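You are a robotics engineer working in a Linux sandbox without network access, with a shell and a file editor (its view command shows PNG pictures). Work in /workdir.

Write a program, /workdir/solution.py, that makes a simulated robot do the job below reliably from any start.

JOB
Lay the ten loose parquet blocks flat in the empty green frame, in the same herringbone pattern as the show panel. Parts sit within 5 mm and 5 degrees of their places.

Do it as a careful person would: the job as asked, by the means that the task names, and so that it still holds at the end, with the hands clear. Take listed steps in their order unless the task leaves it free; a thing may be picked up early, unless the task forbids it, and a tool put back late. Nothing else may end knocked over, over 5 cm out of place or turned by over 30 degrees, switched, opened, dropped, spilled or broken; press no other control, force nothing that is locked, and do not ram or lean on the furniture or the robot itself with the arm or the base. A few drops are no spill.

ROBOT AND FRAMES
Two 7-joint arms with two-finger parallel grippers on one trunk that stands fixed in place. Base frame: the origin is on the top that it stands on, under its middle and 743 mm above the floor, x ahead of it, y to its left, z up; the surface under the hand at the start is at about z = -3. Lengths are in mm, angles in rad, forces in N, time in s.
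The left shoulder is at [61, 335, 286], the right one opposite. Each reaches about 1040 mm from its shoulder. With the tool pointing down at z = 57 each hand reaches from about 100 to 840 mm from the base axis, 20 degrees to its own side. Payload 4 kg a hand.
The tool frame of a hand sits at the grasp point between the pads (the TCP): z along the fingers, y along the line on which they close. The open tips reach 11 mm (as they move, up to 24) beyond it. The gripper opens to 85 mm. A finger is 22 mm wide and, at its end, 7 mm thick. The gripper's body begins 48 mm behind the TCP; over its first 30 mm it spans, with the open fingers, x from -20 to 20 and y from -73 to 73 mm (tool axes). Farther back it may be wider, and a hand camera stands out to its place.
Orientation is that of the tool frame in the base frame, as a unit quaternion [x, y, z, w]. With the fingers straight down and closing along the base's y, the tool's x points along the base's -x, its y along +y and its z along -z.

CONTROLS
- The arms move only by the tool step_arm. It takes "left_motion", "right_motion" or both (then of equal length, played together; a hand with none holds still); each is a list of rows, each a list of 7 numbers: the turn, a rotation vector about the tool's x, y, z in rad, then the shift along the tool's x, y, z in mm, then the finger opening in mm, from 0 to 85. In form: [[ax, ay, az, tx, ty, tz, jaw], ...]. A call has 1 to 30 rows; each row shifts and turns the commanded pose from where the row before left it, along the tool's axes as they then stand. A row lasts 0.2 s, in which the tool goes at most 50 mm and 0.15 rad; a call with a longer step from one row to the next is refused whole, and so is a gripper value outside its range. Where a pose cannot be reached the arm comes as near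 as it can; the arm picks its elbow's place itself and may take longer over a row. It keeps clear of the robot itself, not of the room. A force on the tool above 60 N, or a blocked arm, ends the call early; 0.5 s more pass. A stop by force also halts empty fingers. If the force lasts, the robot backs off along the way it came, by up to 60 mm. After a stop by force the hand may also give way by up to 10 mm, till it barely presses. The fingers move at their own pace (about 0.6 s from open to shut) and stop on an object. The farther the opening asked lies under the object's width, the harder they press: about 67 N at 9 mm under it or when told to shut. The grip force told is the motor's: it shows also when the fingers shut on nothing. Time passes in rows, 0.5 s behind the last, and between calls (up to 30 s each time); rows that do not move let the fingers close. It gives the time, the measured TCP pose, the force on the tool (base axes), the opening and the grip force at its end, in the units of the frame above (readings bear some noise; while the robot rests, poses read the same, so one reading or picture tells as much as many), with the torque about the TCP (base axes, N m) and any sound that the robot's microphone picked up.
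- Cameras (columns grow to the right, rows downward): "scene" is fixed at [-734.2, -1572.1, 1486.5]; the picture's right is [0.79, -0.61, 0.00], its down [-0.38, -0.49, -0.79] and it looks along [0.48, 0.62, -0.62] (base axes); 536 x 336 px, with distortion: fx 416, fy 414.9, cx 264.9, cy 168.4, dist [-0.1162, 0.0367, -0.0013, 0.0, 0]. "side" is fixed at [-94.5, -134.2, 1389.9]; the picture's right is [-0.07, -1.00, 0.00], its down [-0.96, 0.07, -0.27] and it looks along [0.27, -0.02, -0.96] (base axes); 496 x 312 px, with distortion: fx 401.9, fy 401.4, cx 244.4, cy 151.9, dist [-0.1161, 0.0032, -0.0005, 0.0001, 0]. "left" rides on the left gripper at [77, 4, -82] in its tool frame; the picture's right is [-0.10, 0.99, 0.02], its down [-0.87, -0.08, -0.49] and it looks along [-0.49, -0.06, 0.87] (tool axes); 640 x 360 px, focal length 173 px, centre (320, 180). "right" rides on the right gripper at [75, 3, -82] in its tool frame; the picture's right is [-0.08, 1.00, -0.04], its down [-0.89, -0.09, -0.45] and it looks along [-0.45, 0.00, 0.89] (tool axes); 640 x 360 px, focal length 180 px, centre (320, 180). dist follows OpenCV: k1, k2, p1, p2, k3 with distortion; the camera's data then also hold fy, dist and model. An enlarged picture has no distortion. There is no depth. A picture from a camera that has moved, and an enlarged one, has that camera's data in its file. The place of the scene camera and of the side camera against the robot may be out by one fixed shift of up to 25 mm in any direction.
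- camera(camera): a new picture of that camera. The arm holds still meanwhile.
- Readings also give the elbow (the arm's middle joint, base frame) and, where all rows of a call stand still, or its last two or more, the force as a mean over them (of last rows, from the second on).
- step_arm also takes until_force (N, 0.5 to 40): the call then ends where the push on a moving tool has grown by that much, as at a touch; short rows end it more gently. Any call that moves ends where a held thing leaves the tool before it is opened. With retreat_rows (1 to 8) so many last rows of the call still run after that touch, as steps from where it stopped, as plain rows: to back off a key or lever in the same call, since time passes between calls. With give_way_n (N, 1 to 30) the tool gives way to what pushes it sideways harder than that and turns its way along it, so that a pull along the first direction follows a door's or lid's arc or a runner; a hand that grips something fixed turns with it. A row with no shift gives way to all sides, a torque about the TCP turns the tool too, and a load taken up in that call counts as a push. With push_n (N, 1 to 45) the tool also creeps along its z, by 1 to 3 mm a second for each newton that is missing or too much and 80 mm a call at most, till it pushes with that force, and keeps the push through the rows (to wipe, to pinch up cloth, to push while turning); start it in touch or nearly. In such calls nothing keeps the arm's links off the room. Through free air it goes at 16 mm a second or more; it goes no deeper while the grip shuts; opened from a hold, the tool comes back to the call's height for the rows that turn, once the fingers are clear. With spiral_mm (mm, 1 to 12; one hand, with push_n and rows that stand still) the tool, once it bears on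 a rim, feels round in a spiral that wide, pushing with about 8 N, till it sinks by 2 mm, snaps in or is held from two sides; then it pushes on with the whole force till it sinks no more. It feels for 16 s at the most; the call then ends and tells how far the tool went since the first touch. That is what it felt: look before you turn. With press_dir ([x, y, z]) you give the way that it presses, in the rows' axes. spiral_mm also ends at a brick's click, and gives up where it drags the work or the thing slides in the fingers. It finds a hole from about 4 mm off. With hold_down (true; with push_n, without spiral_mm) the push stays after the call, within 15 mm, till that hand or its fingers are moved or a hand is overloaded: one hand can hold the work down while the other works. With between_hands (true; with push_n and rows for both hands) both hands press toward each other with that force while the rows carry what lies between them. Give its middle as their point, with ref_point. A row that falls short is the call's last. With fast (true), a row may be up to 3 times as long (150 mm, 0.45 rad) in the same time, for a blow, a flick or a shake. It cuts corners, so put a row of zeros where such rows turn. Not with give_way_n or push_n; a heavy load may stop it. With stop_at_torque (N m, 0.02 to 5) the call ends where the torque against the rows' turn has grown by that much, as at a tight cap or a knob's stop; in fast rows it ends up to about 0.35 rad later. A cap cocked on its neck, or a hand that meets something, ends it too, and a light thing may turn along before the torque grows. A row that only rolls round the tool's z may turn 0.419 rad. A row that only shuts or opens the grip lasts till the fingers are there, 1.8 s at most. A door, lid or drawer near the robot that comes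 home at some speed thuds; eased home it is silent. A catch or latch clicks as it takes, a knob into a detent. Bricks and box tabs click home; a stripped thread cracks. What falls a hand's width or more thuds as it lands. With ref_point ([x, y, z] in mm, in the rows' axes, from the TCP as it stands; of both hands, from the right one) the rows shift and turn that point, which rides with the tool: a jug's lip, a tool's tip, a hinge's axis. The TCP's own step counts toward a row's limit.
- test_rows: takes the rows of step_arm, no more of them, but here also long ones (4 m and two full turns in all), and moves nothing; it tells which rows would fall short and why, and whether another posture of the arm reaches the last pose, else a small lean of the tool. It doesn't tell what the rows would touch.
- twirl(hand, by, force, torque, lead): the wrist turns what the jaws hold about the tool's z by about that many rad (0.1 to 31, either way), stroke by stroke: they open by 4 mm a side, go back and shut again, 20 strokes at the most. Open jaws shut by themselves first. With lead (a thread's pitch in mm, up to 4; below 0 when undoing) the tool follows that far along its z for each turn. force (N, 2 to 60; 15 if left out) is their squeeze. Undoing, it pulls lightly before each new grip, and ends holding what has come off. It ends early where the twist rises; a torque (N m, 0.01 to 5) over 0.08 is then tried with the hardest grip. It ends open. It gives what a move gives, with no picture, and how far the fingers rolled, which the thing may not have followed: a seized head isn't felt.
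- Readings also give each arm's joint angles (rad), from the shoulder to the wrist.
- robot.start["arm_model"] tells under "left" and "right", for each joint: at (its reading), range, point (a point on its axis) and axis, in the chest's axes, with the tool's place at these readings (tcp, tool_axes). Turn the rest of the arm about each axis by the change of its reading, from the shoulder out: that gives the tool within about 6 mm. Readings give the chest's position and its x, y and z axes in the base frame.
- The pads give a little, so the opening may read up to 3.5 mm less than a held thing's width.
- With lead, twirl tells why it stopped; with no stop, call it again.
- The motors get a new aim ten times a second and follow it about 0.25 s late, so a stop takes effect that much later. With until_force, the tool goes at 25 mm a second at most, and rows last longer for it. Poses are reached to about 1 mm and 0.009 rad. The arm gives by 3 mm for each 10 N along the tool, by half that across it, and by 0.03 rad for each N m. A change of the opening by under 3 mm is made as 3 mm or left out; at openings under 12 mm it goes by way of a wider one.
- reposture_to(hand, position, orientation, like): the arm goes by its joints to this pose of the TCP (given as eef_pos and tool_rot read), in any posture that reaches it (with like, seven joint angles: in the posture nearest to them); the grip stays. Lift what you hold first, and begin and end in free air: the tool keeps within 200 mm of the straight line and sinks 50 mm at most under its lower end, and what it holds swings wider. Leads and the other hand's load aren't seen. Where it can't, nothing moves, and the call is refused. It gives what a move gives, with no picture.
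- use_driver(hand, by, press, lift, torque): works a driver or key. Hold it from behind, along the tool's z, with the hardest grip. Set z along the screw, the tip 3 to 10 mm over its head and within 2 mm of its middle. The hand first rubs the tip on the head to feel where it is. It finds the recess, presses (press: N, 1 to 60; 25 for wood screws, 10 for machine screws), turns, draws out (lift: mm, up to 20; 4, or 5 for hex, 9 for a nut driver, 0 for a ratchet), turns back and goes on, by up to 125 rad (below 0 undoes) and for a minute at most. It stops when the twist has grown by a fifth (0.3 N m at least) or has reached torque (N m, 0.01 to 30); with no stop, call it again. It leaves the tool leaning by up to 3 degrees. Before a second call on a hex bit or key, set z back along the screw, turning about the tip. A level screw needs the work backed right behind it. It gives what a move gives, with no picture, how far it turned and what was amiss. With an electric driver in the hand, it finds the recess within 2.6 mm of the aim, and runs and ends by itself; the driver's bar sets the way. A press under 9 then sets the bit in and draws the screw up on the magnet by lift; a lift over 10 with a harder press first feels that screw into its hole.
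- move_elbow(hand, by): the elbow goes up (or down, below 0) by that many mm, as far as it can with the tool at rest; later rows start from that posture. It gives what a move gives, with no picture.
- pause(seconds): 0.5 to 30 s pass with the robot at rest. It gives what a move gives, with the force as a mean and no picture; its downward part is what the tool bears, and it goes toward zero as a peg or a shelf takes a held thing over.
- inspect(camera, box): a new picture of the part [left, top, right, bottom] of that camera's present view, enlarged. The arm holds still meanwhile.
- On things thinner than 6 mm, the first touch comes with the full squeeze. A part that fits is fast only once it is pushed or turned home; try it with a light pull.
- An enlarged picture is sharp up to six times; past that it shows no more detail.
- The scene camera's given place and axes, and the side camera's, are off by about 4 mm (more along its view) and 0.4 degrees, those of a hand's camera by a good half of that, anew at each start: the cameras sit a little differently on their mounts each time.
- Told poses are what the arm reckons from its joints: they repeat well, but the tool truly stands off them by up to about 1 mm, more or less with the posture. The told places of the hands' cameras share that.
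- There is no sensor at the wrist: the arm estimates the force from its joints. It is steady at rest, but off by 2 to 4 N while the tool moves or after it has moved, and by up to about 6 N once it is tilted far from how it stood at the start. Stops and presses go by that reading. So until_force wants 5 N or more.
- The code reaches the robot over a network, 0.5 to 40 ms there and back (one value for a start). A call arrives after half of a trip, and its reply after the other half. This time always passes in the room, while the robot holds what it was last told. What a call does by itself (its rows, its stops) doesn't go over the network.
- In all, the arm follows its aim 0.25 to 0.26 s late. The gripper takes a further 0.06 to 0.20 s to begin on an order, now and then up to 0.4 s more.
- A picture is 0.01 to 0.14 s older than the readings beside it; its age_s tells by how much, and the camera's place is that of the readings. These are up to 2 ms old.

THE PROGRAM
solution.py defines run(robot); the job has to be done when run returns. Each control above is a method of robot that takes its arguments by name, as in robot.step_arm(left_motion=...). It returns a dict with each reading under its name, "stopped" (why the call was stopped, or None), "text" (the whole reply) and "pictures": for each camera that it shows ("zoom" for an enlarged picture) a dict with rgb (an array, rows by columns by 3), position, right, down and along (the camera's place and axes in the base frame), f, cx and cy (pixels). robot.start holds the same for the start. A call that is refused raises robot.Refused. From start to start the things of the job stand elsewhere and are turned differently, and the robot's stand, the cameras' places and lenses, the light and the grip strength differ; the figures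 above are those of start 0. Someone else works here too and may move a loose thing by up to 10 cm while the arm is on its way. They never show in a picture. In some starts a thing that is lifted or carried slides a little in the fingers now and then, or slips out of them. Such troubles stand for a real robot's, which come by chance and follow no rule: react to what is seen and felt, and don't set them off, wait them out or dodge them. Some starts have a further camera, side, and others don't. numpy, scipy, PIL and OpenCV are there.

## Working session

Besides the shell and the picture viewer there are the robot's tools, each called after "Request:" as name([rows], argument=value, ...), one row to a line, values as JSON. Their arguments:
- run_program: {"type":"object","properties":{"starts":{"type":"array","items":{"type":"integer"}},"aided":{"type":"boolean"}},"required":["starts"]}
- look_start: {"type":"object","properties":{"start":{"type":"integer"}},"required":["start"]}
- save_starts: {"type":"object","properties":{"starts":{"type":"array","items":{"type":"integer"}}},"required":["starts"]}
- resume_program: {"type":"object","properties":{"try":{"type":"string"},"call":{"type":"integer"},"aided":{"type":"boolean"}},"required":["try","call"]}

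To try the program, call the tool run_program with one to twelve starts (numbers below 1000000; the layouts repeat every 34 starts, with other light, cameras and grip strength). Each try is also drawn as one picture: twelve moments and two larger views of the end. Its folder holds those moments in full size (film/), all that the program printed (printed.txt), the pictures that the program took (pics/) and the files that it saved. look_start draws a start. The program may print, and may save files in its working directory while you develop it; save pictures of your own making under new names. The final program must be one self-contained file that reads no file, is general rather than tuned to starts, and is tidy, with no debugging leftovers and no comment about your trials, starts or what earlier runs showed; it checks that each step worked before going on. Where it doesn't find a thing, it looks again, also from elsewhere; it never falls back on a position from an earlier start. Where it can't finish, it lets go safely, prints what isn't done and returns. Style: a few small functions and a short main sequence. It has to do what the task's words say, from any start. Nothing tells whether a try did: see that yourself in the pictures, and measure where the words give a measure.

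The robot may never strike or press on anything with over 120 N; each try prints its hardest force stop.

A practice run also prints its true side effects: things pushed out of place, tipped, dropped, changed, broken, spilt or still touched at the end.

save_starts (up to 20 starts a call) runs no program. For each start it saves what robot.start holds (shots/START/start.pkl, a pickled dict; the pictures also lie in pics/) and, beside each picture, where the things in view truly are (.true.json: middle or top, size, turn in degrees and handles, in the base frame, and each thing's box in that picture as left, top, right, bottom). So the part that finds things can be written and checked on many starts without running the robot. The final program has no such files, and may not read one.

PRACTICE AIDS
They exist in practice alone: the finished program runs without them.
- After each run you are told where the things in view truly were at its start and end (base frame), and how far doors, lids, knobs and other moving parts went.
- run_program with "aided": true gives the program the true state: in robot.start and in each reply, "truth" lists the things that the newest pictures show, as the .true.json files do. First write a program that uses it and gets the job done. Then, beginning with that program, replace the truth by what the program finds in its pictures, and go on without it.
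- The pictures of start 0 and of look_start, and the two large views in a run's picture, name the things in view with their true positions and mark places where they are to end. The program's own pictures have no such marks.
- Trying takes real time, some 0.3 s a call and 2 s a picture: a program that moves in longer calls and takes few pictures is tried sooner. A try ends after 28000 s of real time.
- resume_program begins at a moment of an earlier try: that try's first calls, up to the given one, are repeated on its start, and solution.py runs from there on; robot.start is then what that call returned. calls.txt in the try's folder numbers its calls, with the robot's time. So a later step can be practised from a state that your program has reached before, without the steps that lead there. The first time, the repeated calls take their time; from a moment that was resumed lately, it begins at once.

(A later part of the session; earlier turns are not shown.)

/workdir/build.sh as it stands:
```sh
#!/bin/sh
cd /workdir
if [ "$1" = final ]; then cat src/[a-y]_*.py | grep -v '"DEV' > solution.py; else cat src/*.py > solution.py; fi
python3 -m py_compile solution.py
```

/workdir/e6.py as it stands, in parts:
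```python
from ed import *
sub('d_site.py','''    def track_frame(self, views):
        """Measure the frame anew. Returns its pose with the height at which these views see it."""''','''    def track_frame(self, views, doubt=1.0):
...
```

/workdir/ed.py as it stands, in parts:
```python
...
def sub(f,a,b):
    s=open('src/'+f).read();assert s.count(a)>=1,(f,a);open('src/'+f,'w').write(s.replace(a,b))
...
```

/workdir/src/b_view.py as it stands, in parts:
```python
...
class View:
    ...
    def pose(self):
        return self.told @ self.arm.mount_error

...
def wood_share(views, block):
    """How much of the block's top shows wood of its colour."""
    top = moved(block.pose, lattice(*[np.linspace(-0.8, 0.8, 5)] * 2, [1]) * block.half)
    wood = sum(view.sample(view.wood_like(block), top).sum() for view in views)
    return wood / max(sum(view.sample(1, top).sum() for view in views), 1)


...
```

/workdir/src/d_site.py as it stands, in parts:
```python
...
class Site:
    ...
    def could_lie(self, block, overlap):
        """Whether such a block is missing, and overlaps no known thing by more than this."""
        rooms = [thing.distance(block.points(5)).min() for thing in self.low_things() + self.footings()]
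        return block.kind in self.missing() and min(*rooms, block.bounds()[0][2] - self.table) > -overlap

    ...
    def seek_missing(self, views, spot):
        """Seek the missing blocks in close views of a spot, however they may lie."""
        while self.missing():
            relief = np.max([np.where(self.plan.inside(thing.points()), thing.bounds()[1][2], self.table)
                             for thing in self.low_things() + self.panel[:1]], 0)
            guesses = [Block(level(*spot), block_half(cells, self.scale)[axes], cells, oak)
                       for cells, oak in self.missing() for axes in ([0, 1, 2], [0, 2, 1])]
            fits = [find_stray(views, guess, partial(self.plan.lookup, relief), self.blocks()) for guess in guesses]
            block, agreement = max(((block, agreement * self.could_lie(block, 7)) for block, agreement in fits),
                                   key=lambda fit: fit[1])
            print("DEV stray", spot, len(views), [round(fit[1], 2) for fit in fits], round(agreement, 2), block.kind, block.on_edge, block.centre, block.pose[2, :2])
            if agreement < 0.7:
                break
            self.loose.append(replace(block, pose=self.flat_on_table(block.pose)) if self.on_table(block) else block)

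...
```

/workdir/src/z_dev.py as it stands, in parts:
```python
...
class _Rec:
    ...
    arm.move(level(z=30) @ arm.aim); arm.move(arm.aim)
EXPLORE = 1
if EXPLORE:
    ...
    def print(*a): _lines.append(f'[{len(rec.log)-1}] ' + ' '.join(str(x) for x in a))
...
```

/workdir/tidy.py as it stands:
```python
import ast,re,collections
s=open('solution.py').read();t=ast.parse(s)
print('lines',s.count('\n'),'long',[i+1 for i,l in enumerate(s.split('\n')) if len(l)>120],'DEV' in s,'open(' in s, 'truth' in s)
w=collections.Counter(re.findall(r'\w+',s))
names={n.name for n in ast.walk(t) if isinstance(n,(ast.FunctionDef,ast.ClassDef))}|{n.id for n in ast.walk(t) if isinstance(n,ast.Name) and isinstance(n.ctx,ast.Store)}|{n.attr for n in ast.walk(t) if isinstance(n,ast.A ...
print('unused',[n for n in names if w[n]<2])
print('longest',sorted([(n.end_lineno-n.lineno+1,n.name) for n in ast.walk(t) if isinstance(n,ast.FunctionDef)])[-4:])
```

```bash
cd /workdir && cat src/c_arm.py src/e_plan.py
```

```text
# ---------------------------------------------------------------- the arms

DOWN = np.diag([-1.0, 1.0, -1.0, 1.0])
TIP_RADIUS = 3.5


def tip_reach(opening):
    """How far the fingertips stand beyond the TCP."""
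    return np.interp(opening, (0, 25, 47, 60, 72, 85), (24, 23.5, 21.3, 18.8, 15.6, 11))


def finger_points(opening, side):
    """Corners of one finger with its linkage, in the tool frame."""
    gap, tip = opening / 2, tip_reach(opening)
    parts = (lattice((-12, 12), (gap - 0.5, gap + 9), (tip + 1, tip - 38)),
             lattice((-15, 15), (gap, gap + 20), [tip - 40]),
             lattice((-20, 20), (5, 73), [-52]))
    return [np.vstack(pair) * [1, side, 1] for pair in zip(parts, parts[1:])]


def fingertips(opening):
    """The middles of the four rounded corners at the fingers' ends, in the tool frame."""
    side = opening / 2 + TIP_RADIUS
    return lattice((-7.5, 7.5), (-side, side), [tip_reach(opening) - TIP_RADIUS])


def tip_height(tools, opening):
    """Height of the fingers' lowest point."""
    return moved(tools, fingertips(opening))[..., 2].min(-1) - TIP_RADIUS


class Arm:
    """One arm: its kinematics, its shape and its commands."""

    def __init__(self, robot, name):
        self.robot, self.name, self.reading = robot, name, robot.start
        model = robot.start["arm_model"][name]
        chest = np.array(robot.start["chest position"])
        self.limits = np.array(model["range"]).T + [[0.05], [-0.05]]
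        self.limits[0, 3] = 0.25
        self.pivots, self.axes = chest + model["point"], np.array(model["axis"])
        self.tool = pose(chest + model["tcp"], Rotation.from_matrix(np.transpose(model["tool_axes"])).as_rotvec())
        self.tool, self.pivots, self.axes = self.forward(-np.array(model["at"]))
        self.shoulder = self.pivots[1]
        self.aim, self.jaw, self.mount_error, self.held = self.pose, min(self.opening, 85.0), np.eye(4), None
        self.camera = inv(self.pose) @ camera_pose(robot.start["pictures"][name])

    @property
    def pose(self):
        turn = Rotation.from_quat(self.reading[self.name + "_tool_rot"])
        return pose(self.reading[self.name + "_eef_pos"], turn.as_rotvec())

    @property
    def joints(self):
        return np.array(self.reading[self.name + "_joint angles"])

    @property
    def opening(self):
        return self.reading[self.name + "_opening"]

    def forward(self, joints):
        """Tool pose, joint pivots and joint axes for one posture or a stack of them."""
        chain, pivots, axes = pose(np.zeros(joints.shape[:-1] + (3,))), [], []
        for k, (pivot, axis) in enumerate(zip(self.pivots, self.axes)):
            pivots.append(chain[..., :3, :3] @ pivot + chain[..., :3, 3])
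            axes.append(chain[..., :3, :3] @ axis)
            chain = chain @ pose(pivot, joints[..., k, None] * axis) @ pose(-pivot)
        return chain @ self.tool, np.stack(pivots, -2), np.stack(axes, -2)

    def postures(self, tools, swing):
        """Elbow-up postures for these tool poses with the third joint at swing, and which of them exist."""
        wrists = (tools @ inv(self.tool) @ np.append(self.pivots[5], 1))[:, :3]
        heading = np.arctan2(*(wrists - self.shoulder).T[1::-1])
        joints = np.zeros((len(tools), 7))
        joints[:, 0], joints[:, 1], joints[:, 2], joints[:, 3] = heading * np.sign(self.axes[0, 2]), 0.6, swing, 1.6
        free = [0, 1, 3]
        for _ in range(9):
            _, pivots, axes = self.forward(joints)
            slopes = np.cross(axes[:, free], pivots[:, 5:6] - pivots[:, free])
            step = np.linalg.solve(slopes @ slopes.transpose(0, 2, 1) + 50 * np.eye(3),
                                   slopes @ (wrists - pivots[:, 5])[..., None])[..., 0]
            joints[:, free] += step / np.maximum(1, 2 * np.abs(step).max(1, keepdims=True))
        straight, pivots, _ = self.forward(joints)
        turn = self.tool @ inv(straight) @ tools @ inv(self.tool)
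        twist = np.arctan(turn[:, 1, 2] / (turn[:, 0, 2] + 1e-12))
        turn = level(yaw=-twist) @ turn
        joints[:, 4] = twist * np.sign(self.axes[4, 2])
        joints[:, 5] = np.arctan2(turn[:, 0, 2], turn[:, 2, 2])
        joints[:, 6] = np.arctan2(turn[:, 1, 0], turn[:, 1, 1]) * np.sign(self.axes[6, 2])
        within = ((joints > self.limits[0]) & (joints < self.limits[1])).all(1)
        return joints, within & (norm(wrists - pivots[:, 5], axis=1) < 1)

    def hand_balls(self, opening):
        """The hand as balls (x, y, z, radius) in the tool frame."""
        gap, tip = opening / 2, tip_reach(opening)
        one_side = np.vstack([lattice((-7.5, 0, 7.5), [gap + 3.5], (tip - 3.5, tip - 13, tip - 23), [4.5]),
                              [(0, gap + 10, tip - 44, 20), (0, gap / 2 + 36, -44, 25), (0, 42, -70, 30),
                               (52, 28, -158, 32)]])
        camera = (self.camera @ (0, 0, -12, 1))[:3]
        middle = [(*camera, 29), (0, 0, -75, 30), (0, 0, -112, 46), (0, 0, -165, 52), (0, 0, -215, 54),
                  (0, 0, -265, 58)]
        return np.vstack([one_side, one_side * (1, -1, 1, 1), middle])

    def balls(self, joints, opening, held):
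        """Centres and radii of balls that fill the arm, the hand and what it holds, for a stack of postures."""
        tools, pivots, _ = self.forward(joints)
        hand = self.hand_balls(opening)
        if held:
            rims = np.vstack([outline(held.half, z, 8)[0] for z in (-held.half[2], held.half[2])])
            hand = np.vstack([hand, np.c_[moved(held.pose, rims), np.zeros(len(rims))]])
        links = [pivots[:, 3] + share * (pivots[:, end] - pivots[:, 3])
                 for end, shares in ((1, (0.2, 0.4, 0.6)), (5, (0, 0.2, 0.4, 0.6, 0.8, 1))) for share in shares]
        centres = np.concatenate([moved(tools, hand[:, :3]), np.stack(links, 1)], 1)
        return centres, np.r_[hand[:, 3], np.full(len(links), 60)]

    def rods(self):
        """Upper arm, forearm and hand as they stand now."""
        tool, pivots, _ = self.forward(self.joints)
        return [Rod(pivots[1], pivots[3], 56), Rod(pivots[3], pivots[5], 56), Rod(pivots[5], tool[:3, 3], 85)]

    def base(self):
        """The column that the arm stands on, and its foot plate."""
        x, y = self.pivots[0, :2]
        return [Rod((x, y, 0), (x, y, self.shoulder[2]), 50), Box(level(x, y, 0), np.array([50, 50, 6]))]

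    def rows(self, target, stride=35.0, twist=0.14):
        """Rows of step_arm that take the tool straight to this pose."""
        change = inv(self.aim) @ target
        turn, shift = rotvec_of(change), change[:3, 3]
        count = min(int(max(norm(shift) / stride, norm(turn) / twist)) + 1, 30)
        rows = [np.r_[turn / count, shift @ pose(rotvec=turn * k / count)[:3, :3] / count, self.jaw]
                for k in range(count)]
        return {self.name + "_motion": np.round(rows, 6).tolist()}

    def command(self, control, target, **arguments):
        """Run one control and tell whether it ran to its end."""
        try:
            self.reading = control(**arguments)
        except self.robot.Refused as refusal:
            raise Refusal(f"the {self.name} arm refused: {refusal}") from refusal
        arrived = not self.reading["stopped"]
        self.aim = target if arrived else self.pose
        if self.held and self.opening < self.jaw + 9:
            self.held = None
            raise Setback(f"a block slipped out of the {self.name} hand")
        return arrived

    def can_reach(self, target):
        return "every row is in reach" in self.robot.test_rows(**self.rows(target))["text"]

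    def move(self, target, **pace):
        if not self.command(self.robot.step_arm, target, **self.rows(target, **pace)):
            raise Setback(f"the {self.name} arm was stopped: {self.reading['stopped']}")

    def feel(self, target, force=6.0, stride=1.5):
        """Move slowly toward the target and tell whether something was touched on the way."""
        way = (target - self.aim)[:3, 3]
        if self.command(self.robot.step_arm, target, **self.rows(target, stride), until_force=force):
            return False
        self.aim = pose(way * ((self.pose - target)[:3, 3] @ way) / (way @ way)) @ target
        return True

    def wipe(self, target, force):
        """Move slowly toward the target while pressing down on what the fingertips touch."""
        self.command(self.robot.step_arm, target, **self.rows(target, 2), push_n=force,
                     press_dir=(-self.aim[2, :3]).tolist())
        self.aim = self.pose

    def rise(self, height):
        self.move(level(z=height) @ self.aim)

    def set_jaw(self, opening):
        self.jaw = float(opening)
        self.move(self.aim)

    def take_posture(self, joints):
        tool = self.forward(joints)[0]
        if not self.command(self.robot.reposture_to, tool, hand=self.name, position=tool[:3, 3].tolist(),
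                            orientation=Rotation.from_matrix(tool[:3, :3]).as_quat().tolist(), like=joints.tolist()):
            raise Setback(f"the {self.name} arm was stopped: {self.reading['stopped']}")

    def lift_camera(self, height):
        """Correct the camera's seat, so that what it sees now comes out higher by this much."""
        camera = self.pose @ self.camera
        self.mount_error = inv(camera) @ level(z=height) @ camera @ self.mount_error

    def look(self):
        return View(self.robot.camera(camera=self.name)["pictures"][self.name], self)

    def look_closer(self, view, box):
        """An enlarged view of a box that the present view shows."""
        size = np.array(view.clear.shape[::-1])
        pixels = np.clip(view.project(box.points()), 0, size)
        extent = size * np.clip(((np.ptp(pixels, axis=0) + 24) / size).max(), 1 / 6, 1)
        corner = np.clip((pixels.min(0) + pixels.max(0) - extent) / 2, 0, size - extent)
        reply = self.robot.inspect(camera=self.name, box=np.r_[corner, corner + extent].round().tolist())
        return View(reply["pictures"]["zoom"], self)


# ---------------------------------------------------------------- planning

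HOVER, FINGER_PLAY, GRIP_HEIGHT, NARROW = 58.0, 15.0, 13.5, 24.0
WANTED_ROOM, SCANT_ROOM, NEEDED_ROOM = np.array([(12, 25, 15, 20), (7, 17, -90, 12), (1.5, 10, -200, -10)])
ROOM_COSTS, RELAY_COST = np.array([0.3, 0.2, 0.04, 0.15]), 8.0
PARKED = (0.2, -0.05, 0.0, 0.9, 0.0, 1.9)
HALF_TURNS = level(yaw=(0, np.pi))


def waypoints(arm, start, goal):
    """Postures that a route may pass: the direct way at several heights, its ends swung round, and upright ones."""
    direct = np.linspace(start, goal, 5)
    lifted = (level(z=(40, 120, 220, 330))[:, None] @ arm.forward(direct)[0]).reshape(-1, 4, 4)
    above = np.vstack([direct, arm.postures(lifted, np.tile(direct[:, 2], 4))[0]])
    swung = RANDOM.choice(np.vstack([above[::5], above[4::5]]), 80)
    swung[:, 0] = np.r_[RANDOM.choice(direct[:, 0], 40), RANDOM.normal(swung[40:, 0], 0.4)]
    headings, rolls = (RANDOM.normal(RANDOM.choice(direct[:, k], 100), 0.6) for k in (0, 6))
    axis = level(*arm.shoulder[:2], RANDOM.choice((110, 110, 250, 400), 100), headings * arm.axes[0, 2])
    upright = arm.postures(axis @ level(np.geomspace(200, 700, 100)) @ DOWN, 0.0)[0]
    upright[:, 6] = rolls
    return np.clip(np.vstack([above, swung, upright]), *arm.limits)


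def route(site, arm, goal, wanted):
    """Postures that lead to the goal with this much room to everything; none if no way is found.

    Legs are checked only when the best way needs them; all legs of a waypoint at once if it is often in a blocked one.
    """
    ends = np.array([arm.joints, goal])
    room_at_ends = site.clearances(arm, ends, arm.opening, arm.held)

    def clear(joints):
        away = np.abs(joints[:, None] - ends).max(2, keepdims=True)
        asked = np.minimum(wanted, (room_at_ends + away * (50, 30, 0, 30)).min(1)) - (1, 1, 10, 5)
        return (site.clearances(arm, joints, arm.opening, arm.held) >= asked).all(1)

    nodes = waypoints(arm, *ends)
    nodes = np.vstack([ends, nodes[clear(nodes)]])
    spans = np.abs(nodes[:, None] - nodes).max(2)
    costs = spans + 0.4 + bool(arm.held) * arm.forward(nodes)[0][:, 2, 3] / 100
    checked, blocked = set(), Counter()
    for _ in range(150):
        path, onward = [0], dijkstra(costs, indices=1, return_predecessors=True)[1]
        while path[-1] not in (1, -9999):
            path.append(onward[path[-1]])
        if path[-1] != 1:
            break
        for a, b in set(zip(path, path[1:])) - checked:
            if not clear(np.linspace(nodes[a], nodes[b], int(spans[a, b] / 0.025) + 3)).all():
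                break
            checked.add((a, b))
        else:
            return list(nodes[path])
        costs[a, b] = costs[b, a] = np.inf
        blocked.update((a, b))
        for node, share in product([node for node in (a, b) if blocked[node] == 6], np.geomspace(0.03, 0.85, 12)):
            others = np.flatnonzero(np.isfinite(costs[node]))
            others = others[~clear(nodes[node] + share * (nodes[others] - nodes[node]))]
            costs[node, others] = costs[others, node] = np.inf
    return []


def travel(site, arm, goal):
    """Take the arm to this posture, with the other one parked."""
    for other in site.arms:
        if other is not arm and other.pose[2, 3] < 550:
            follow_route(site, other, np.r_[PARKED, np.clip(other.joints[6], -2.1, 2.1)])
    follow_route(site, arm, goal)


def follow_route(site, arm, goal):
    path = route(site, arm, goal, WANTED_ROOM) or route(site, arm, goal, SCANT_ROOM)
    if not path:
        raise Refusal(f"no clear way was found for the {arm.name} arm")
    for start, end in zip(path, path[1:]):
        for joints in np.linspace(start, end, int(np.abs(end - start)[:6].max() / 1.1) + 2)[1:]:
            try:
                arm.take_posture(joints)
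            except Refusal:
                arm.take_posture((arm.joints + joints) / 2)
                arm.take_posture(joints)


def rate(site, arm, tools, opening, held=None, hover=HOVER):
    """How awkward it is to come down to each tool pose (infinite if it can't be done), and the posture above it."""
    best, hovers = np.full(len(tools), np.inf), np.zeros((len(tools), 7))
    for swing in (0.0, -0.5, 0.5):
        (low, low_exists), (high, high_exists) = (arm.postures(level(z=z) @ tools, swing) for z in (0, hover))
        open_ = np.flatnonzero(low_exists & high_exists & (np.abs(high - low).max(1) < 0.7) & (best > 3))
        if not len(open_):
            continue
        way = np.linspace(low[open_], high[open_], 3)
        room = np.min([site.clearances(arm, joints, opening, held) for joints in way], 0)
        slack = np.minimum(way - arm.limits[0], arm.limits[1] - way).min(0)
        cost = np.maximum(WANTED_ROOM - room, 0) @ ROOM_COSTS + 5 * np.maximum(0.2 - slack, 0).sum(1) + abs(swing)
        better = (room >= NEEDED_ROOM).all(1) & (cost < best[open_])
        best[open_[better]], hovers[open_[better]] = cost[better], high[open_[better]]
    for failed_arm, failed in site.failures:
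        there = norm((tools - failed)[:, :3, 3], axis=1) < 45
        alike = (failed_arm is arm) & (norm(rotvec_of(inv(failed) @ tools), axis=1) < 0.15)
        best += there * (1.5 + 6 * alike)
    return best, hovers


def viewpoints(site, spot):
    """An arm and its postures for looking at a spot of the table from all sides, past the panel and over clutter."""
    yaw, x, y, scatter = lattice(np.arange(12) * np.pi / 6, *[(0, -0.35, 0.35)] * 2, (0, 30, 60)).T
    aside, target = RANDOM.normal(0, scatter, (2, len(yaw))), np.r_[spot, site.table + THICKNESS]
    lift = 15 if site.plan.lookup(site.from_clutter, target) > 180 else CLUTTER_HEIGHT - 85
    tools = pose(target) @ level(*aside, lift) @ pose(rotvec=np.c_[x, y, 0 * x]) @ level(z=105, yaw=yaw) @ DOWN
    options = []
    for arm in site.arms:
        costs, hovers = rate(site, arm, tools, arm.opening, hover=15)
        sights = np.linspace((tools @ arm.camera)[:, :3, 3], target, 12)[:-1]
        hidden = np.min([box.distance(sights) for box in site.panel[2:]], (0, 1)) < 8
        costs = (costs + 3 * np.hypot(x, y) + norm(aside, axis=0) / 30 + 7 * hidden).reshape(4, -1)
        postures = hovers.reshape(4, -1, 7)[range(4), costs.argmin(1)][costs.min(1) < 7]
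        options.append((np.minimum(costs.min(1), 12).sum(), arm, postures[np.argsort(postures[:, 6])]))
    return min(options, key=lambda option: option[0])[1:]


def grips_on(site, block):
    """Tool poses in a block's own frame from which the fingers take it by its upper part, and their costs."""
    turns = np.arange(0, 6, np.pi / 2 if block.cells == 1 else np.pi)
    shifts = np.unique(np.array([-12, 0, 12]) * (block.cells - 1))
    turn, lean, tilt, shift = lattice(turns, np.linspace(-0.72, 0.72, 9), np.linspace(-0.2, 0.2, 5), shifts).T
    turned = level(yaw=turn) @ pose(rotvec=np.outer(tilt, (1, 0, 0))) @ pose(rotvec=np.outer(lean, (0, 1, 0))) @ DOWN
    tips = moved(turned, fingertips(site.width)).reshape(-1, 2, 2, 3).mean(2)
    weights = np.exp(-tips[..., 2:] / 5)
    x, y, _ = ((tips * weights).sum(1) / weights.sum(1)).T
    height = GRIP_HEIGHT * site.scale - np.abs(tilt) * site.width - block.half[2]
    grips = level(shift - x, -y, height - tip_height(turned, site.width)) @ turned
    return grips, 3 * np.abs(lean) + 4 * lean ** 2 + 25 * np.abs(tilt) + np.abs(shift) / 15


def laying_costs(site, arm, slot, grips):
    """For each grip and either way round: how awkward it is to lay a block in the slot, and the posture above it."""
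    heights = tip_height(grips, site.width) + slot.half[2]
    tools = site.frame @ slot.pose @ HALF_TURNS @ (level(z=2 * slot.half[2] - heights + 6) @ grips)[:, None]
    costs, hovers = rate(site, arm, tools.reshape(-1, 4, 4), site.width, hover=HOVER - THICKNESS)
    unfit = (heights < 10.5 * site.scale) | (np.abs(grips[:, 2, 1]) > 0.05)
    return np.where(unfit[:, None], np.inf, costs.reshape(-1, 2)), hovers.reshape(-1, 2, 7)


def choose_pick(site, blocks, slot):
    """The easiest arm, block, grip and posture above it for filling this slot, or None."""
    grips, grip_costs = grips_on(site, slot)
    best, choice = np.inf, None
    for arm in site.arms:
        onward = np.minimum(laying_costs(site, arm, slot, grips)[0].min(1), RELAY_COST)
        for block in blocks:
            costs, hovers = rate(site, arm, block.pose @ grips, site.width + FINGER_PLAY)
            costs += grip_costs + onward + 0.1 * np.abs(hovers - arm.joints).max(1)
            if costs.min() < best and not block.on_edge:
                best, choice = costs.min(), (arm, block, grips[costs.argmin()], hovers[costs.argmin()])
    return choice


def freeing_shifts(site, block, slot):
    """Level shifts that tip a block off its edge, or take it to where it can be gripped, the best first."""
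    degrees = (90, 270) if block.on_edge else range(0, 360, 15 if site.on_table(block) else 90)
    turn, length = lattice(np.radians(degrees), (28, 55, 90, 130)[:2 if block.on_edge else 4]).T
    shifts = (level(yaw=turn) @ level(length))[:, :3, 3] @ block.pose[:3, :3].T
    shifts[:, 2] = np.maximum(shifts[:, 2], 0)
    things = [thing for thing in site.low_things() + site.tall_things(None) if thing is not block]
    ways = block.points(7) + np.multiply.outer((0, 0.3, 0.6, 1), shifts)[:, :, None]
    room = np.min([thing.distance(ways) for thing in things] + [site.plan.lookup(site.from_edge, ways)], 0)
    overlap = np.maximum(-room - 2, 0).sum(2).max(0)
    headroom = np.min([thing.distance(block.centre + shifts) for thing in site.tall_things(None)], 0).clip(0, 120)
    grips, grip_costs = grips_on(site, slot)
    tools = (pose(shifts)[:, None] @ block.pose @ grips[np.argsort(grip_costs)[:12]]).reshape(-1, 4, 4)
    rated = [rate(site, arm, tools, site.width + 2 * FINGER_PLAY)[0].reshape(-1, 12) for arm in site.arms]
    costs = np.min(rated, (0, 2)).clip(0, 20) + overlap - headroom / 25 + RANDOM.uniform(length / 100, length / 40)
    return list(shifts[np.argsort(costs)] * (1, 1, 0))


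def choose_stroke(site, block, shifts):
    """The arm, the tool pose level with the block's top, the shift and the posture above it for shoving a block.

    A steeply leaning block that is to slide down is taken by its ridge, where the fingertips don't slip off.
    """
    turn, lean = lattice(np.arange(12) * np.pi / 6 + yaw_of(block.pose), (0, -0.3, 0.3, -0.6, 0.6)).T
    hands = level(yaw=turn) @ pose(rotvec=np.outer(lean, (0, 1, 0))) @ level(z=tip_reach(NARROW)) @ DOWN
    top = moved(block.pose, outline(block.half, block.half[2], 4)[0])
    ridge = top[np.argsort(top[:, 2])[-4:]]
    for shift in shifts:
        ahead = shift / norm(shift)
        run_up, downhill = block.on_edge * 38 * ahead, not block.on_edge and block.pose[:3, 2] @ ahead > 0.2
        tools = pose((ridge if downhill else top).mean(0) - run_up) @ hands
        options = []
        for arm in site.arms:
            way = pose(np.linspace(0, shift + run_up, 3) + (0, 0, 16))[:, None] @ tools
            costs, hovers = rate(site, arm, way.reshape(-1, 4, 4), NARROW)
            costs = costs.reshape(3, -1).sum(0) + 4 * np.abs(lean) + 8 * downhill * np.abs(hands[:, :3, 1] @ ahead)
            options.append((costs.min(), arm, tools[costs.argmin()], shift + run_up, hovers[costs.argmin()]))
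        cost, *choice = min(options, key=lambda option: option[0])
        if np.isfinite(cost):
            return choice
    raise Setback("a block is out of reach")


def free_spots(site, block):
    """Poses on the table where this block can lie with room all round."""
    x, y, yaw = lattice(range(100, 700, 30), range(-600, 601, 30), np.arange(12) * np.pi / 6).T
    spots = level(x, y, site.table + block.half[2], yaw)
    points = moved(spots, lattice(np.linspace(-1, 1, 7), (-1, 0, 1), [-1]) * block.half)
    things = site.low_things() + site.panel + POST
    room = np.min([site.plan.lookup(site.free, points)] + [thing.distance(points) for thing in things], (0, 2))
    return RANDOM.permutation(spots[room > 25])[:500]


def choose_spot(site, arm, slot):
    """A free spot for the held block from where it is easy to take to the slot, and the posture above it."""
    spots = free_spots(site, slot)
    costs, hovers = rate(site, arm, level(z=12) @ spots @ inv(arm.held.pose), site.width + FINGER_PLAY, arm.held)
    spots, hovers, costs = (values[np.isfinite(costs)] for values in (spots, hovers, costs))
    if not len(spots):
        raise Setback("there is no free spot within reach")
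    grips, grip_costs = grips_on(site, slot)
    onward = np.full(len(spots), 30.0)
    for taker in site.arms:
        laying = laying_costs(site, taker, slot, grips)[0].min(1) + grip_costs
        for k in np.argsort(laying)[:2]:
            onward = np.minimum(onward, laying[k] + rate(site, taker, spots @ grips[k], site.width + FINGER_PLAY)[0])
    best = np.argmin(costs + onward + 0.3 * np.abs(hovers - arm.joints).max(1))
    return spots[best], hovers[best]
```

```bash
cd /workdir && cat src/f_work.py; cat ed.py; cat t69.py; cat meas.py; head -3 m022.txt
```

```text
# ---------------------------------------------------------------- the work

LOOKOUT, HEADINGS = (0.02, 0.0, 1.54, 0.0, 1.58), (0.53, 0.35, 0.95, 0.75)


def look_around(site, attempt):
    """Views all round from above the table. Yields each one while the hand still stands there."""
    for arm in sorted(site.arms, key=lambda arm: arm.pose[2, 3]):
        roll = np.copysign(2.1, arm.joints[6])
        travel(site, arm, np.r_[HEADINGS[attempt % len(HEADINGS)], LOOKOUT, roll])
        arm.set_jaw(85)
        yield site.study(arm)
        for _ in range(2):
            arm.move(arm.aim @ level(yaw=-roll * np.sign(arm.axes[6, 2])), twist=0.4)
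            yield site.study(arm)


def look_at(site, spot):
    """Close views of a spot."""
    arm, postures = viewpoints(site, spot)
    for joints in postures:
        with suppress(Refusal):
            travel(site, arm, joints)
            yield site.study(arm)


def without_panel(site, views):
    for view, box in product(views, site.panel):
        view.cover(box.points(9))
    return views


def get_bearings(site, attempt):
    """Find the frame and the panel. The first time, also calibrate the cameras and read the pattern."""
    views, closer = [], []
    for view in look_around(site, attempt):
        views.append(view)
        if not site.slots:
            site.frame, site.scale = find_frame(views)
            closer.append(view.arm.look_closer(view, site.frame_box()))
    if site.slots:
        site.find_frame_again(views)
        site.panel = panel_boxes(*find_panel(views, site.frame))
    else:
        for pictures in (views, closer):
            site.frame, site.scale = calibrate(pictures, site.arms, site.frame, site.scale)
        site.read_panel(views)
    return views


def find_blocks(site, views):
    """Map the table. Look closely where something went wrong, and wherever a missing block may be."""
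    earlier, site.loose, visited = site.loose, [], []
    site.map_table(without_panel(site, views), earlier)
    for _ in range(8):
        spots = site.doubts[::-1]
        if site.missing() and not site.strays:
            ranks = np.argsort(-site.unexplained, axis=None)[:(site.unexplained > 0.4).sum()]
            spots += list(site.plan.points.reshape(-1, 3)[ranks, :2])
        spot = next((spot for spot in spots if all(norm(spot - other) > 80 for other in visited)), None)
        print("DEV loose", len(site.loose), "laid", len(site.laid), dict(site.missing()), spot)
        if spot is None or (visited and not site.missing()):
            break
        visited.append(spot)
        close = without_panel(site, list(look_at(site, spot)))
        views += close
        if len(close) > 1:
            site.search_spot(close, spot)
        site.map_table(views, [])


def feel_height(site):
    """Touch the frame's floor, to tie the heights that the cameras see to the fingertips."""
    x, y, yaw = lattice((-70, 0, 70), (-30, 0, 30), np.arange(4) * np.pi / 2).T
    floor = FLOOR_HEIGHT * site.scale
    tools = site.frame @ level(x, y, floor + tip_reach(site.width) + 14, yaw) @ DOWN
    rated = [(arm, *rate(site, arm, tools, site.width)) for arm in site.arms]
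    arm, costs, hovers = min(rated, key=lambda option: option[1].min() + option[0].pose[2, 3] / 1000)
    best = np.argmin(costs + np.hypot(x, y) / 100)
    if np.isinf(costs[best]):
        raise Setback("the frame is out of reach")
    travel(site, arm, hovers[best])
    arm.set_jaw(site.width)
    arm.move(tools[best])
    if not arm.feel(level(z=-26) @ tools[best], force=7):
        raise Setback("the floor of the frame was not felt")
    error = level(z=tip_height(arm.pose, site.width) - site.table - floor)
    print("DEV height error", error[2, 3])
    site.frame = error @ site.frame
    site.loose, site.panel = ([box.carried_by(error) for box in boxes] for boxes in (site.loose, site.panel))
    for each in site.arms:
        each.lift_camera(error[2, 3])
    site.height_felt = True
    arm.rise(HOVER)


def measure_held(arm, view):
    """Find how the block sits between the pads, also if it has slid. Tells whether it was made out."""
    block = arm.held.carried_by(arm.pose)
    about = level(*block.centre, np.arctan2(-arm.pose[0, 1], arm.pose[1, 1]))
    rest, fits = inv(about) @ block.pose, []
    for slide in np.outer((0, -4), np.eye(6)[2]):
        x, agreement = fit_edges([view], block, lambda x, _: about @ nudge(slide + x) @ rest,
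                                 (1, 0.7, 2, 0.006, 0.04, 0.006), (4, 2, 1))
        fits.append((agreement - norm((slide + x) * (0.02, 0, 0.01, 0, 0.6, 0)), slide + x))
    merit, slide = max(fits, key=lambda fit: fit[0])
    print("DEV held", slide[:3], slide[3:] * 57.3, round(merit, 2))
    if merit > 0.45:
        arm.held.pose = inv(arm.pose) @ about @ nudge(slide) @ rest
    view.cover(arm.held.carried_by(arm.pose).points())
    return merit > 0.45


def between_pads(block):
    """The block, given in the tool frame, as the closing pads centre it and square it up."""
    axis = max((sign * block.pose[:3, k] for sign in (-1, 1) for k in range(2)), key=lambda axis: axis[1])
    turn = block.pose[:3, 2] * (block.pose[:3, 2] @ np.cross(axis, (0, 1, 0)))
    return block.carried_by(pose(block.centre * (1, 0, 1), turn) @ pose(-block.centre))


def sight(site, arm, block):
    """Measure the block anew from just above it."""
    view, flat = arm.look(), site.on_table(block)
    seen, agreement = fit_box([view], block, LYING_FLAT if flat else np.divide(ANY_WAY, 4), (7, 4, 2, 1))
    print("DEV pick", arm.name, block.kind, block.centre, (inv(block.pose) @ seen)[:3, 3], round(agreement, 2), arm.pose[2, :2])
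    if agreement < (0.7 if flat else 0.55):
        raise Setback("a block is not where it was")
    block.pose = site.flat_on_table(seen) if flat else seen
    arm.lift_camera(0.6 * (block.pose - seen)[2, 3])
    return view


def pick(site, arm, block, grip, hover):
    site.failures.append((arm, block.pose @ grip))
    arm.set_jaw(site.width + FINGER_PLAY)
    travel(site, arm, hover)
    site.loose.remove(block)
    view = sight(site, arm, block)
    tool, above = block.pose @ level(z=(0, 22)) @ grip
    if block.cells == 1 and grain_runs_across(arm.look_closer(view, block), block):
        block.pose = block.pose @ level(yaw=np.pi / 2)
    if not arm.can_reach(tool):
        raise Setback("a block is out of reach")
    for target in (above, tool):
        if arm.feel(target, force=10, stride=5):
            raise Setback("the fingers met something beside a block")
        _, agreement = fit_box([arm.look()], block, LYING_FLAT, (3, 2))
        print("DEV  still", round(agreement, 2))
        if agreement < 0.55:
            raise Setback("a block is not where it was")
    arm.set_jaw(site.width - 15)
    if abs(arm.opening - site.width + 1) > 4:
        raise Setback("the fingers missed a block")
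    site.failures.pop()
    arm.held = between_pads(block.carried_by(inv(arm.pose)))
    arm.rise(HOVER)
    measure_held(arm, arm.look())


def shove(site, block, shifts):
    """Draw a block along with the fingertips on its top, or tip it over with them beside its upper edge.

    The first of the shifts that is within reach is made. Returns the arm, which is still at the block.
    """
    arm, tool, shift, hover = choose_stroke(site, block, shifts)
    print("DEV shove", arm.name, tool[:3, 3], shift)
    site.failures.append((arm, tool))
    arm.set_jaw(NARROW)
    travel(site, arm, hover)
    site.loose.remove(block)
    if arm.feel(level(z=18) @ tool, force=10, stride=5):
        raise Setback("the fingers met something above a block")
    if arm.feel(level(z=-10) @ tool, force=7):
        arm.wipe(pose(shift) @ arm.aim, force=10)
    else:
        arm.feel(pose(shift) @ arm.aim, force=15, stride=3)
    print("DEV  shoved", arm.pose[:3, 3], arm.reading[arm.name + "_force"], arm.reading["stopped"])
    block.pose = pose(shift) @ block.pose
    return arm


def work_loose(site, block, slot):
    """Move a block that the fingers can't get round, and have it looked for anew.

    One that is half in its slot is shoved in twice and out twice, by turns.
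    """
    shifts = freeing_shifts(site, block, slot)
    if site.misfit(block) < 30:
        if site.shoves % 4 < 2:
            shifts.insert(0, site.homeward(block))
        site.shoves += 1
    arm = shove(site, block, shifts)
    arm.rise(HOVER)
    site.loose.append(block)
    site.doubts.append(arm.pose[:2, 3])
    site.surveyed = False


def let_go(arm):
    arm.held = None
    arm.set_jaw(min(arm.opening + 9, 85))


def set_aside(site, arm, slot):
    """Put the held block down on the table, to take it anew."""
    spot, hover = choose_spot(site, arm, slot)
    print("DEV aside", spot[:2, 3])
    site.failures.append((arm, spot @ inv(arm.held.pose)))
    travel(site, arm, hover)
    measure_held(arm, arm.look())
    tool = spot @ inv(arm.held.pose)
    arm.move(level(z=30) @ tool)
    if arm.feel(level(z=10) @ tool, force=10, stride=5) or not arm.feel(level(z=-7) @ tool):
        raise Setback("the table was not felt where a block was to be put down")
    site.failures.pop()
    site.loose.append(replace(arm.held, pose=spot))
    let_go(arm)
    arm.rise(HOVER)


def ease_in(site, arm, slot, seated):
    """Lower the held block a little off its slot, and slide it up against its neighbours.

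    Where it is the last of a line, it is slid while still above the rim, and then sunk in the middle of the gap.
    """
    def shift_to(offset, height):
        arm.feel(pose(site.frame[:3, :3] @ (*offset, height)) @ seated, force=10)
        reached = (arm.pose - seated)[:3, 3] @ site.frame[:3, :3]
        print("DEV  shift", np.array([*offset, height]), reached, bool(arm.reading["stopped"]), arm.reading[arm.name + "_force"])
        if (reached - (*np.maximum(offset, 0), height) > (4.5, 4.5, 3)).any():
            arm.move(pose(site.frame[:3, :3] @ (2, 2, 2)) @ arm.pose)
            raise Setback("something is in the way of a block")
        return reached[:2]

    tips = moved(seated, fingertips(site.width))
    ledge = max(thing.bounds()[1][2] for thing in site.low_things() if thing.distance(tips).min() < 25)
    release = max(ledge + 1.8 - tip_height(seated, site.width), 2.5)
    play = RIM_INNER * site.scale - slot.bounds()[1][:2]
    last = play < PITCH / 2
    entry = max(release, last.any() * ((RIM_HEIGHT - FLOOR_HEIGHT) * site.scale + 3))
    offset = shift_to([min(10 + 5 * len(site.failures), 20)] * 2, entry)
    arm.aim = arm.pose
    if last.any():
        offset = shift_to(np.where(last, -2.0, 3.0), entry) + last * play / 2
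        shift_to(offset, entry)
        shift_to(offset, release)
    if not last.all():
        contact = shift_to(np.where(last, offset, -0.7), release)
        shift_to(np.where(last, offset, contact + 0.3), release)


def press_home(site, arm, slot):
    """Press on the block in the slot with the fingertips. If it lies at the right height, it counts as laid."""
    top = slot.carried_by(site.frame).bounds()[1][2]
    arm.rise(top + 16 - tip_height(arm.aim, arm.jaw))
    arm.set_jaw(NARROW)
    arm.feel(level(z=top - 6 - tip_height(arm.aim, arm.jaw)) @ arm.aim, force=8, stride=2.5)
    error = tip_height(arm.pose, arm.jaw) - top
    print("DEV  press", round(error, 1))
    arm.rise(HOVER / 2)
    if abs(error) > 3:
        raise Setback("a block does not lie flat in the frame")
    site.laid.append(slot)
    site.failures, site.doubts, site.shoves = [], [], 0


def lay(site, arm, slot):
    """Lay the held block in the slot. Returns False if that can't be done with the present grip."""
    costs, hovers = (values[0] for values in laying_costs(site, arm, slot, inv(arm.held.pose)[None]))
    best = np.argmin(costs + 0.3 * np.abs(hovers - arm.joints).max(1))
    print("DEV lay", slot.centre, costs, "tips", (tip_height(inv(arm.held.pose), site.width) + slot.half[2]).round(1))
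    if np.isinf(costs[best]):
        return False
    site.failures.append((arm, site.frame @ slot.pose @ HALF_TURNS[best] @ inv(arm.held.pose)))
    travel(site, arm, hovers[best])
    view = arm.look()
    measured = measure_held(arm, view)
    seated = site.track_frame([view]) @ slot.pose @ HALF_TURNS[best] @ inv(arm.held.pose)
    if not (measured and arm.can_reach(seated)):
        return False
    ease_in(site, arm, slot, seated)
    let_go(arm)
    press_home(site, arm, slot)
    return True


def handle_block(site):
    """Deal with a block that lies astray, or else take the next one a step toward its slot."""
    strays = site.strays
    blocks = sorted(strays, key=lambda block: block.centre[2])[-1:]
    slot = next(slot for slot in site.open_slots if not blocks or slot.kind == blocks[0].kind)
    blocks = blocks or [block for block in site.loose if block.kind == slot.kind]
    if not blocks:
        raise Setback("no block of the kind that comes next is seen")
    choice = choose_pick(site, blocks, slot)
    if choice:
        pick(site, *choice)
        if strays or not lay(site, choice[0], slot):
            set_aside(site, choice[0], slot)
    elif site.misfit(blocks[0]) < 6:
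        press_home(site, shove(site, blocks[0], [site.homeward(blocks[0])]), slot)
    else:
        work_loose(site, blocks[RANDOM.integers(len(blocks))], slot)


def lift_hands(site):
    """Raise the hands above the things on the table, without anything that they have caught by mistake."""
    height = site.table + 70 if site.slots else UNSEEN_HEIGHT + 50
    for arm in site.arms:
        if not arm.held and arm.jaw < arm.opening - 3:
            let_go(arm)
        if tip_height(arm.pose, arm.opening) < height:
            arm.rise(height - tip_height(arm.pose, arm.opening))


def survey(site, attempt):
    """Free the hands and see where everything is."""
    lift_hands(site)
    for arm in site.arms:
        if arm.held:
            set_aside(site, arm, next(slot for slot in site.open_slots if slot.kind == arm.held.kind))
    find_blocks(site, get_bearings(site, attempt))
    site.surveyed = True


def check_pattern(site, attempt):
    """See from above that the frame is full, with light and dark where the panel has them."""
    views = get_bearings(site, attempt)
    surface = site.frame @ level(z=(FLOOR_HEIGHT + THICKNESS) * site.scale)
    if read_pattern(cell_tones(views, surface, site.scale)) != site.pattern:
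        raise Setback("the pattern in the frame differs from the panel's")


def work(site):
    """Take step after step till the pattern is laid and checked. Returns False if that leads nowhere."""
    steps, setbacks = Counter(), Counter()
    while steps[len(site.laid)] < 40:
        steps[len(site.laid)] += 1
        attempt = setbacks[len(site.laid)]
        try:
            if not site.surveyed:
                survey(site, attempt)
            elif not site.height_felt:
                feel_height(site)
            elif site.open_slots:
                handle_block(site)
            else:
                check_pattern(site, attempt)
                return True
        except (Setback, ValueError, IndexError) as setback:  # Fits raise these on views that show too little.
            isinstance(setback, Setback) or print("DEV", __import__("traceback").format_exc())
            print(f"Looking again: {setback}")
            setbacks[len(site.laid)] += 1
            site.surveyed = False
            site.doubts += [arm.pose[:2, 3] for arm in site.arms if site.height_felt and arm.pose[2, 3] < 350]
    return False


def withdraw(site):
    """Let what is still held down on whatever is below it, and take the hands away."""
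    for arm in site.arms:
        with suppress(Setback):
            if arm.held:
                arm.feel(level(z=site.table - arm.pose[2, 3]) @ arm.aim, force=8)
                let_go(arm)
    with suppress(Setback):
        lift_hands(site)


def run(robot):
    site = Site(robot)
    if work(site):
        print("All ten blocks are laid as the panel shows.")
    else:
        withdraw(site)
        print(f"Not done: {len(site.laid)} of the ten blocks are laid, and the pattern is not confirmed.")
import re
def sub(f,a,b):
    s=open('src/'+f).read();assert s.count(a)>=1,(f,a);open('src/'+f,'w').write(s.replace(a,b))
def fn(f,name,new):
    L=open('src/'+f).read().split('\n');i=[k for k,l in enumerate(L) if re.match(r' *(def|class) '+name+r'[(:]',l)];assert len(i)==1,(name,i);i=i[0]
    ind=len(L[i])-len(L[i].lstrip());j=i+1
    while j<len(L) and (not L[j].strip() or len(L[j])-len(L[j].lstrip())>ind):j+=1
    while not L[j-1].strip():j-=1
    new=new.strip('\n').split('\n') if new.strip() else []
    if not new:
        while j<len(L)-1 and not L[j].strip():j+=1
    open('src/'+f,'w').write('\n'.join(L[:i]+new+L[j:]))
# clutter maps + pickability of every block at the start, for all layouts with logs
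exec(open('dv.py').read())
import builtins
P=builtins.print
def print(*a):pass
ds={}
for d in sorted(glob.glob('runs/01[1-4]_start*')+glob.glob('runs/02[01]_start*')):
    if os.path.exists(d+'/log.pkl'):ds[int(d[14:])%34]=d

for l in sorted(ds)[int(sys.argv[1])::2]:
    G=Log(ds[l][5:]);cams=[i for i in G.pics if G.L[i][0]=='camera'];S=restore(G,cams[7]);S.loose=[];S.laid=[]
    for a in S.arms:a.held=None
    V=without_panel(S,[G.view(i,True) for i in cams[:6]]);S.map_table(V,[])
    for a in S.arms:a.reading=dict(a.reading);a.reading[a.name+'_joint angles']=np.r_[PARKED,0]
    bad=[]
    for b in S.loose:
        slot=[s for s in S.slots if s.kind==b.kind][0]
        if S.plan.lookup(S.from_clutter,b.centre)<150:
            ok=[]
            for NEEDED_ROOM[3] in (-200,0):ok.append(bool(choose_pick(S,[b],slot)))
            if ok[0]!=ok[1]:bad.append(b.centre[:2].round())
    im=np.dstack([S.bare*120,S.bare*120,(S.from_clutter<0)*255]).astype(np.uint8)
    for b in S.loose:im[S.plan.inside(b.points())]=(0,255,255)
    seen=[]
    for t in {t['name']:t for i in cams[:6] for t in G.truth(i) if 'carton' in t['name']}.values():
        B=Box(level(*t['centre'],np.radians(t['yaw'])),np.array(t['size'])/2);m=S.plan.inside(B.points());im[m,0]=255;seen.append((t['size'][2],float(S.from_clutter[m].max().round())))
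    cv2.imwrite(f'v/cl{l:02d}.png',im[110:600][::-1,::-1]);bad and P(l,len(S.loose),bad,seen)
import sys,json,glob,numpy as np
P={'L':[(-5,1),(5,-1)],'O':[(-3,-3),(-1,-1),(1,1),(3,3)],'S':[(-3,2),(3,-2)],'Q':[(-1,3),(1,-3)]}
for l in open(sys.argv[1]):
    s,*v=map(int,l.split());v=np.reshape(v,(10,3))
    T=[]
    for f in glob.glob(f'shots/{s}/**/*.true.json',recursive=True):
        j=json.load(open(f));T+=j if isinstance(j,list) else [x for y in j.values() if isinstance(y,list) for x in y]
    f=[t for t in T if 'frame' in t['name']][0];h=f['size'][0]/324.4*24;a=np.radians(f['yaw']);R=np.array([[np.cos(a),-np.sin(a)],[np.sin(a),np.cos(a)]])
    e=[min(np.linalg.norm((b[:2]-np.array(f['centre'][:2]))@R-np.array(p)*h) for p in P[k]) for k,b in zip('LOOSOQQSOL',v)]
    y=[abs((b[2]-f['yaw']-90*(k!='O')+90)%180-90) for k,b in zip('LOOSOQQSOL',v)]
    print(s,'worst mm',round(max(e),1),'deg',max(y))
3 567 -29 -97 379 -52 174 532 68 173 394 61 83 482 28 173 442 79 83 472 -63 -97 520 -45 -97 432 -12 173 347 43 -96
4 265 133 6 355 191 -84 198 318 96 316 331 6 250 276 -84 208 224 6 345 287 6 236 180 6 302 235 -84 289 376 -174
9 295 -110 -177 339 -9 93 392 -56 93 269 -61 3 237 83 -87 242 -14 3 387 42 -177 359 89 -177 288 37 93 333 136 3
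```

```bash
cd /workdir && python3 - <<'E'
from ed import *
sub('d_site.py','''            block, agreement = max(((block, agreement * self.could_lie(block, 7)) for block, agreement in fits),
                                   key=lambda fit: fit[1])
            print("DEV stray", spot, len(views), [round(fit[1], 2) for fit in fits], round(agreement, 2), block.kind, block.on_edge, block.centre, block.pose[2, :2])
            if agreement < 0.7:
                break
''','''            print("DEV stray", spot, len(views), [(round(a, 2), round(wood_share(views, b), 2), b.kind, b.on_edge, b.centre) for b, a in fits])
            found = {block: agreement for block, agreement in fits
                     if agreement > 0.7 and wood_share(views, block) > 0.55 and self.could_lie(block, 7)}
            if not found:
                break
            block = max(found, key=found.get)
''')
sub('z_dev.py','EXPLORE = 1','EXPLORE = 0')
E
./build.sh && sed -i 's/;bad and P(l,len(S.loose),bad,seen)/;(bad or len(S.loose)!=10) and P(l,len(S.loose),bad,seen)/' t69.py && (timeout 550 python3 t69.py 0 > o0.txt 2>&1 & timeout 550 python3 t69.py 1 > o1.txt 2>&1; wait; cat o0.txt o1.txt)
```

```text
4 9 [] []
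16 9 [] []
3 8 [] []
```

```bash
cd /workdir && ./build.sh final && python3 tidy.py; wc solution.py; cp solution.py final_v4.py; grep -n DEV solution.py; python3 -c "
print([68000+34*k+l for k,l in enumerate((3,4,9,10,16,21,0,1,2,5,6,7))])"
```

```text
lines 1558 long [] False False False
unused []
longest [(27, 'map_table'), (28, 'ease_in'), (31, 'find_stray'), (37, 'route')]
 1558  9101 75056 solution.py
[68003, 68038, 68077, 68112, 68152, 68191, 68204, 68239, 68274, 68311, 68346, 68381]
```

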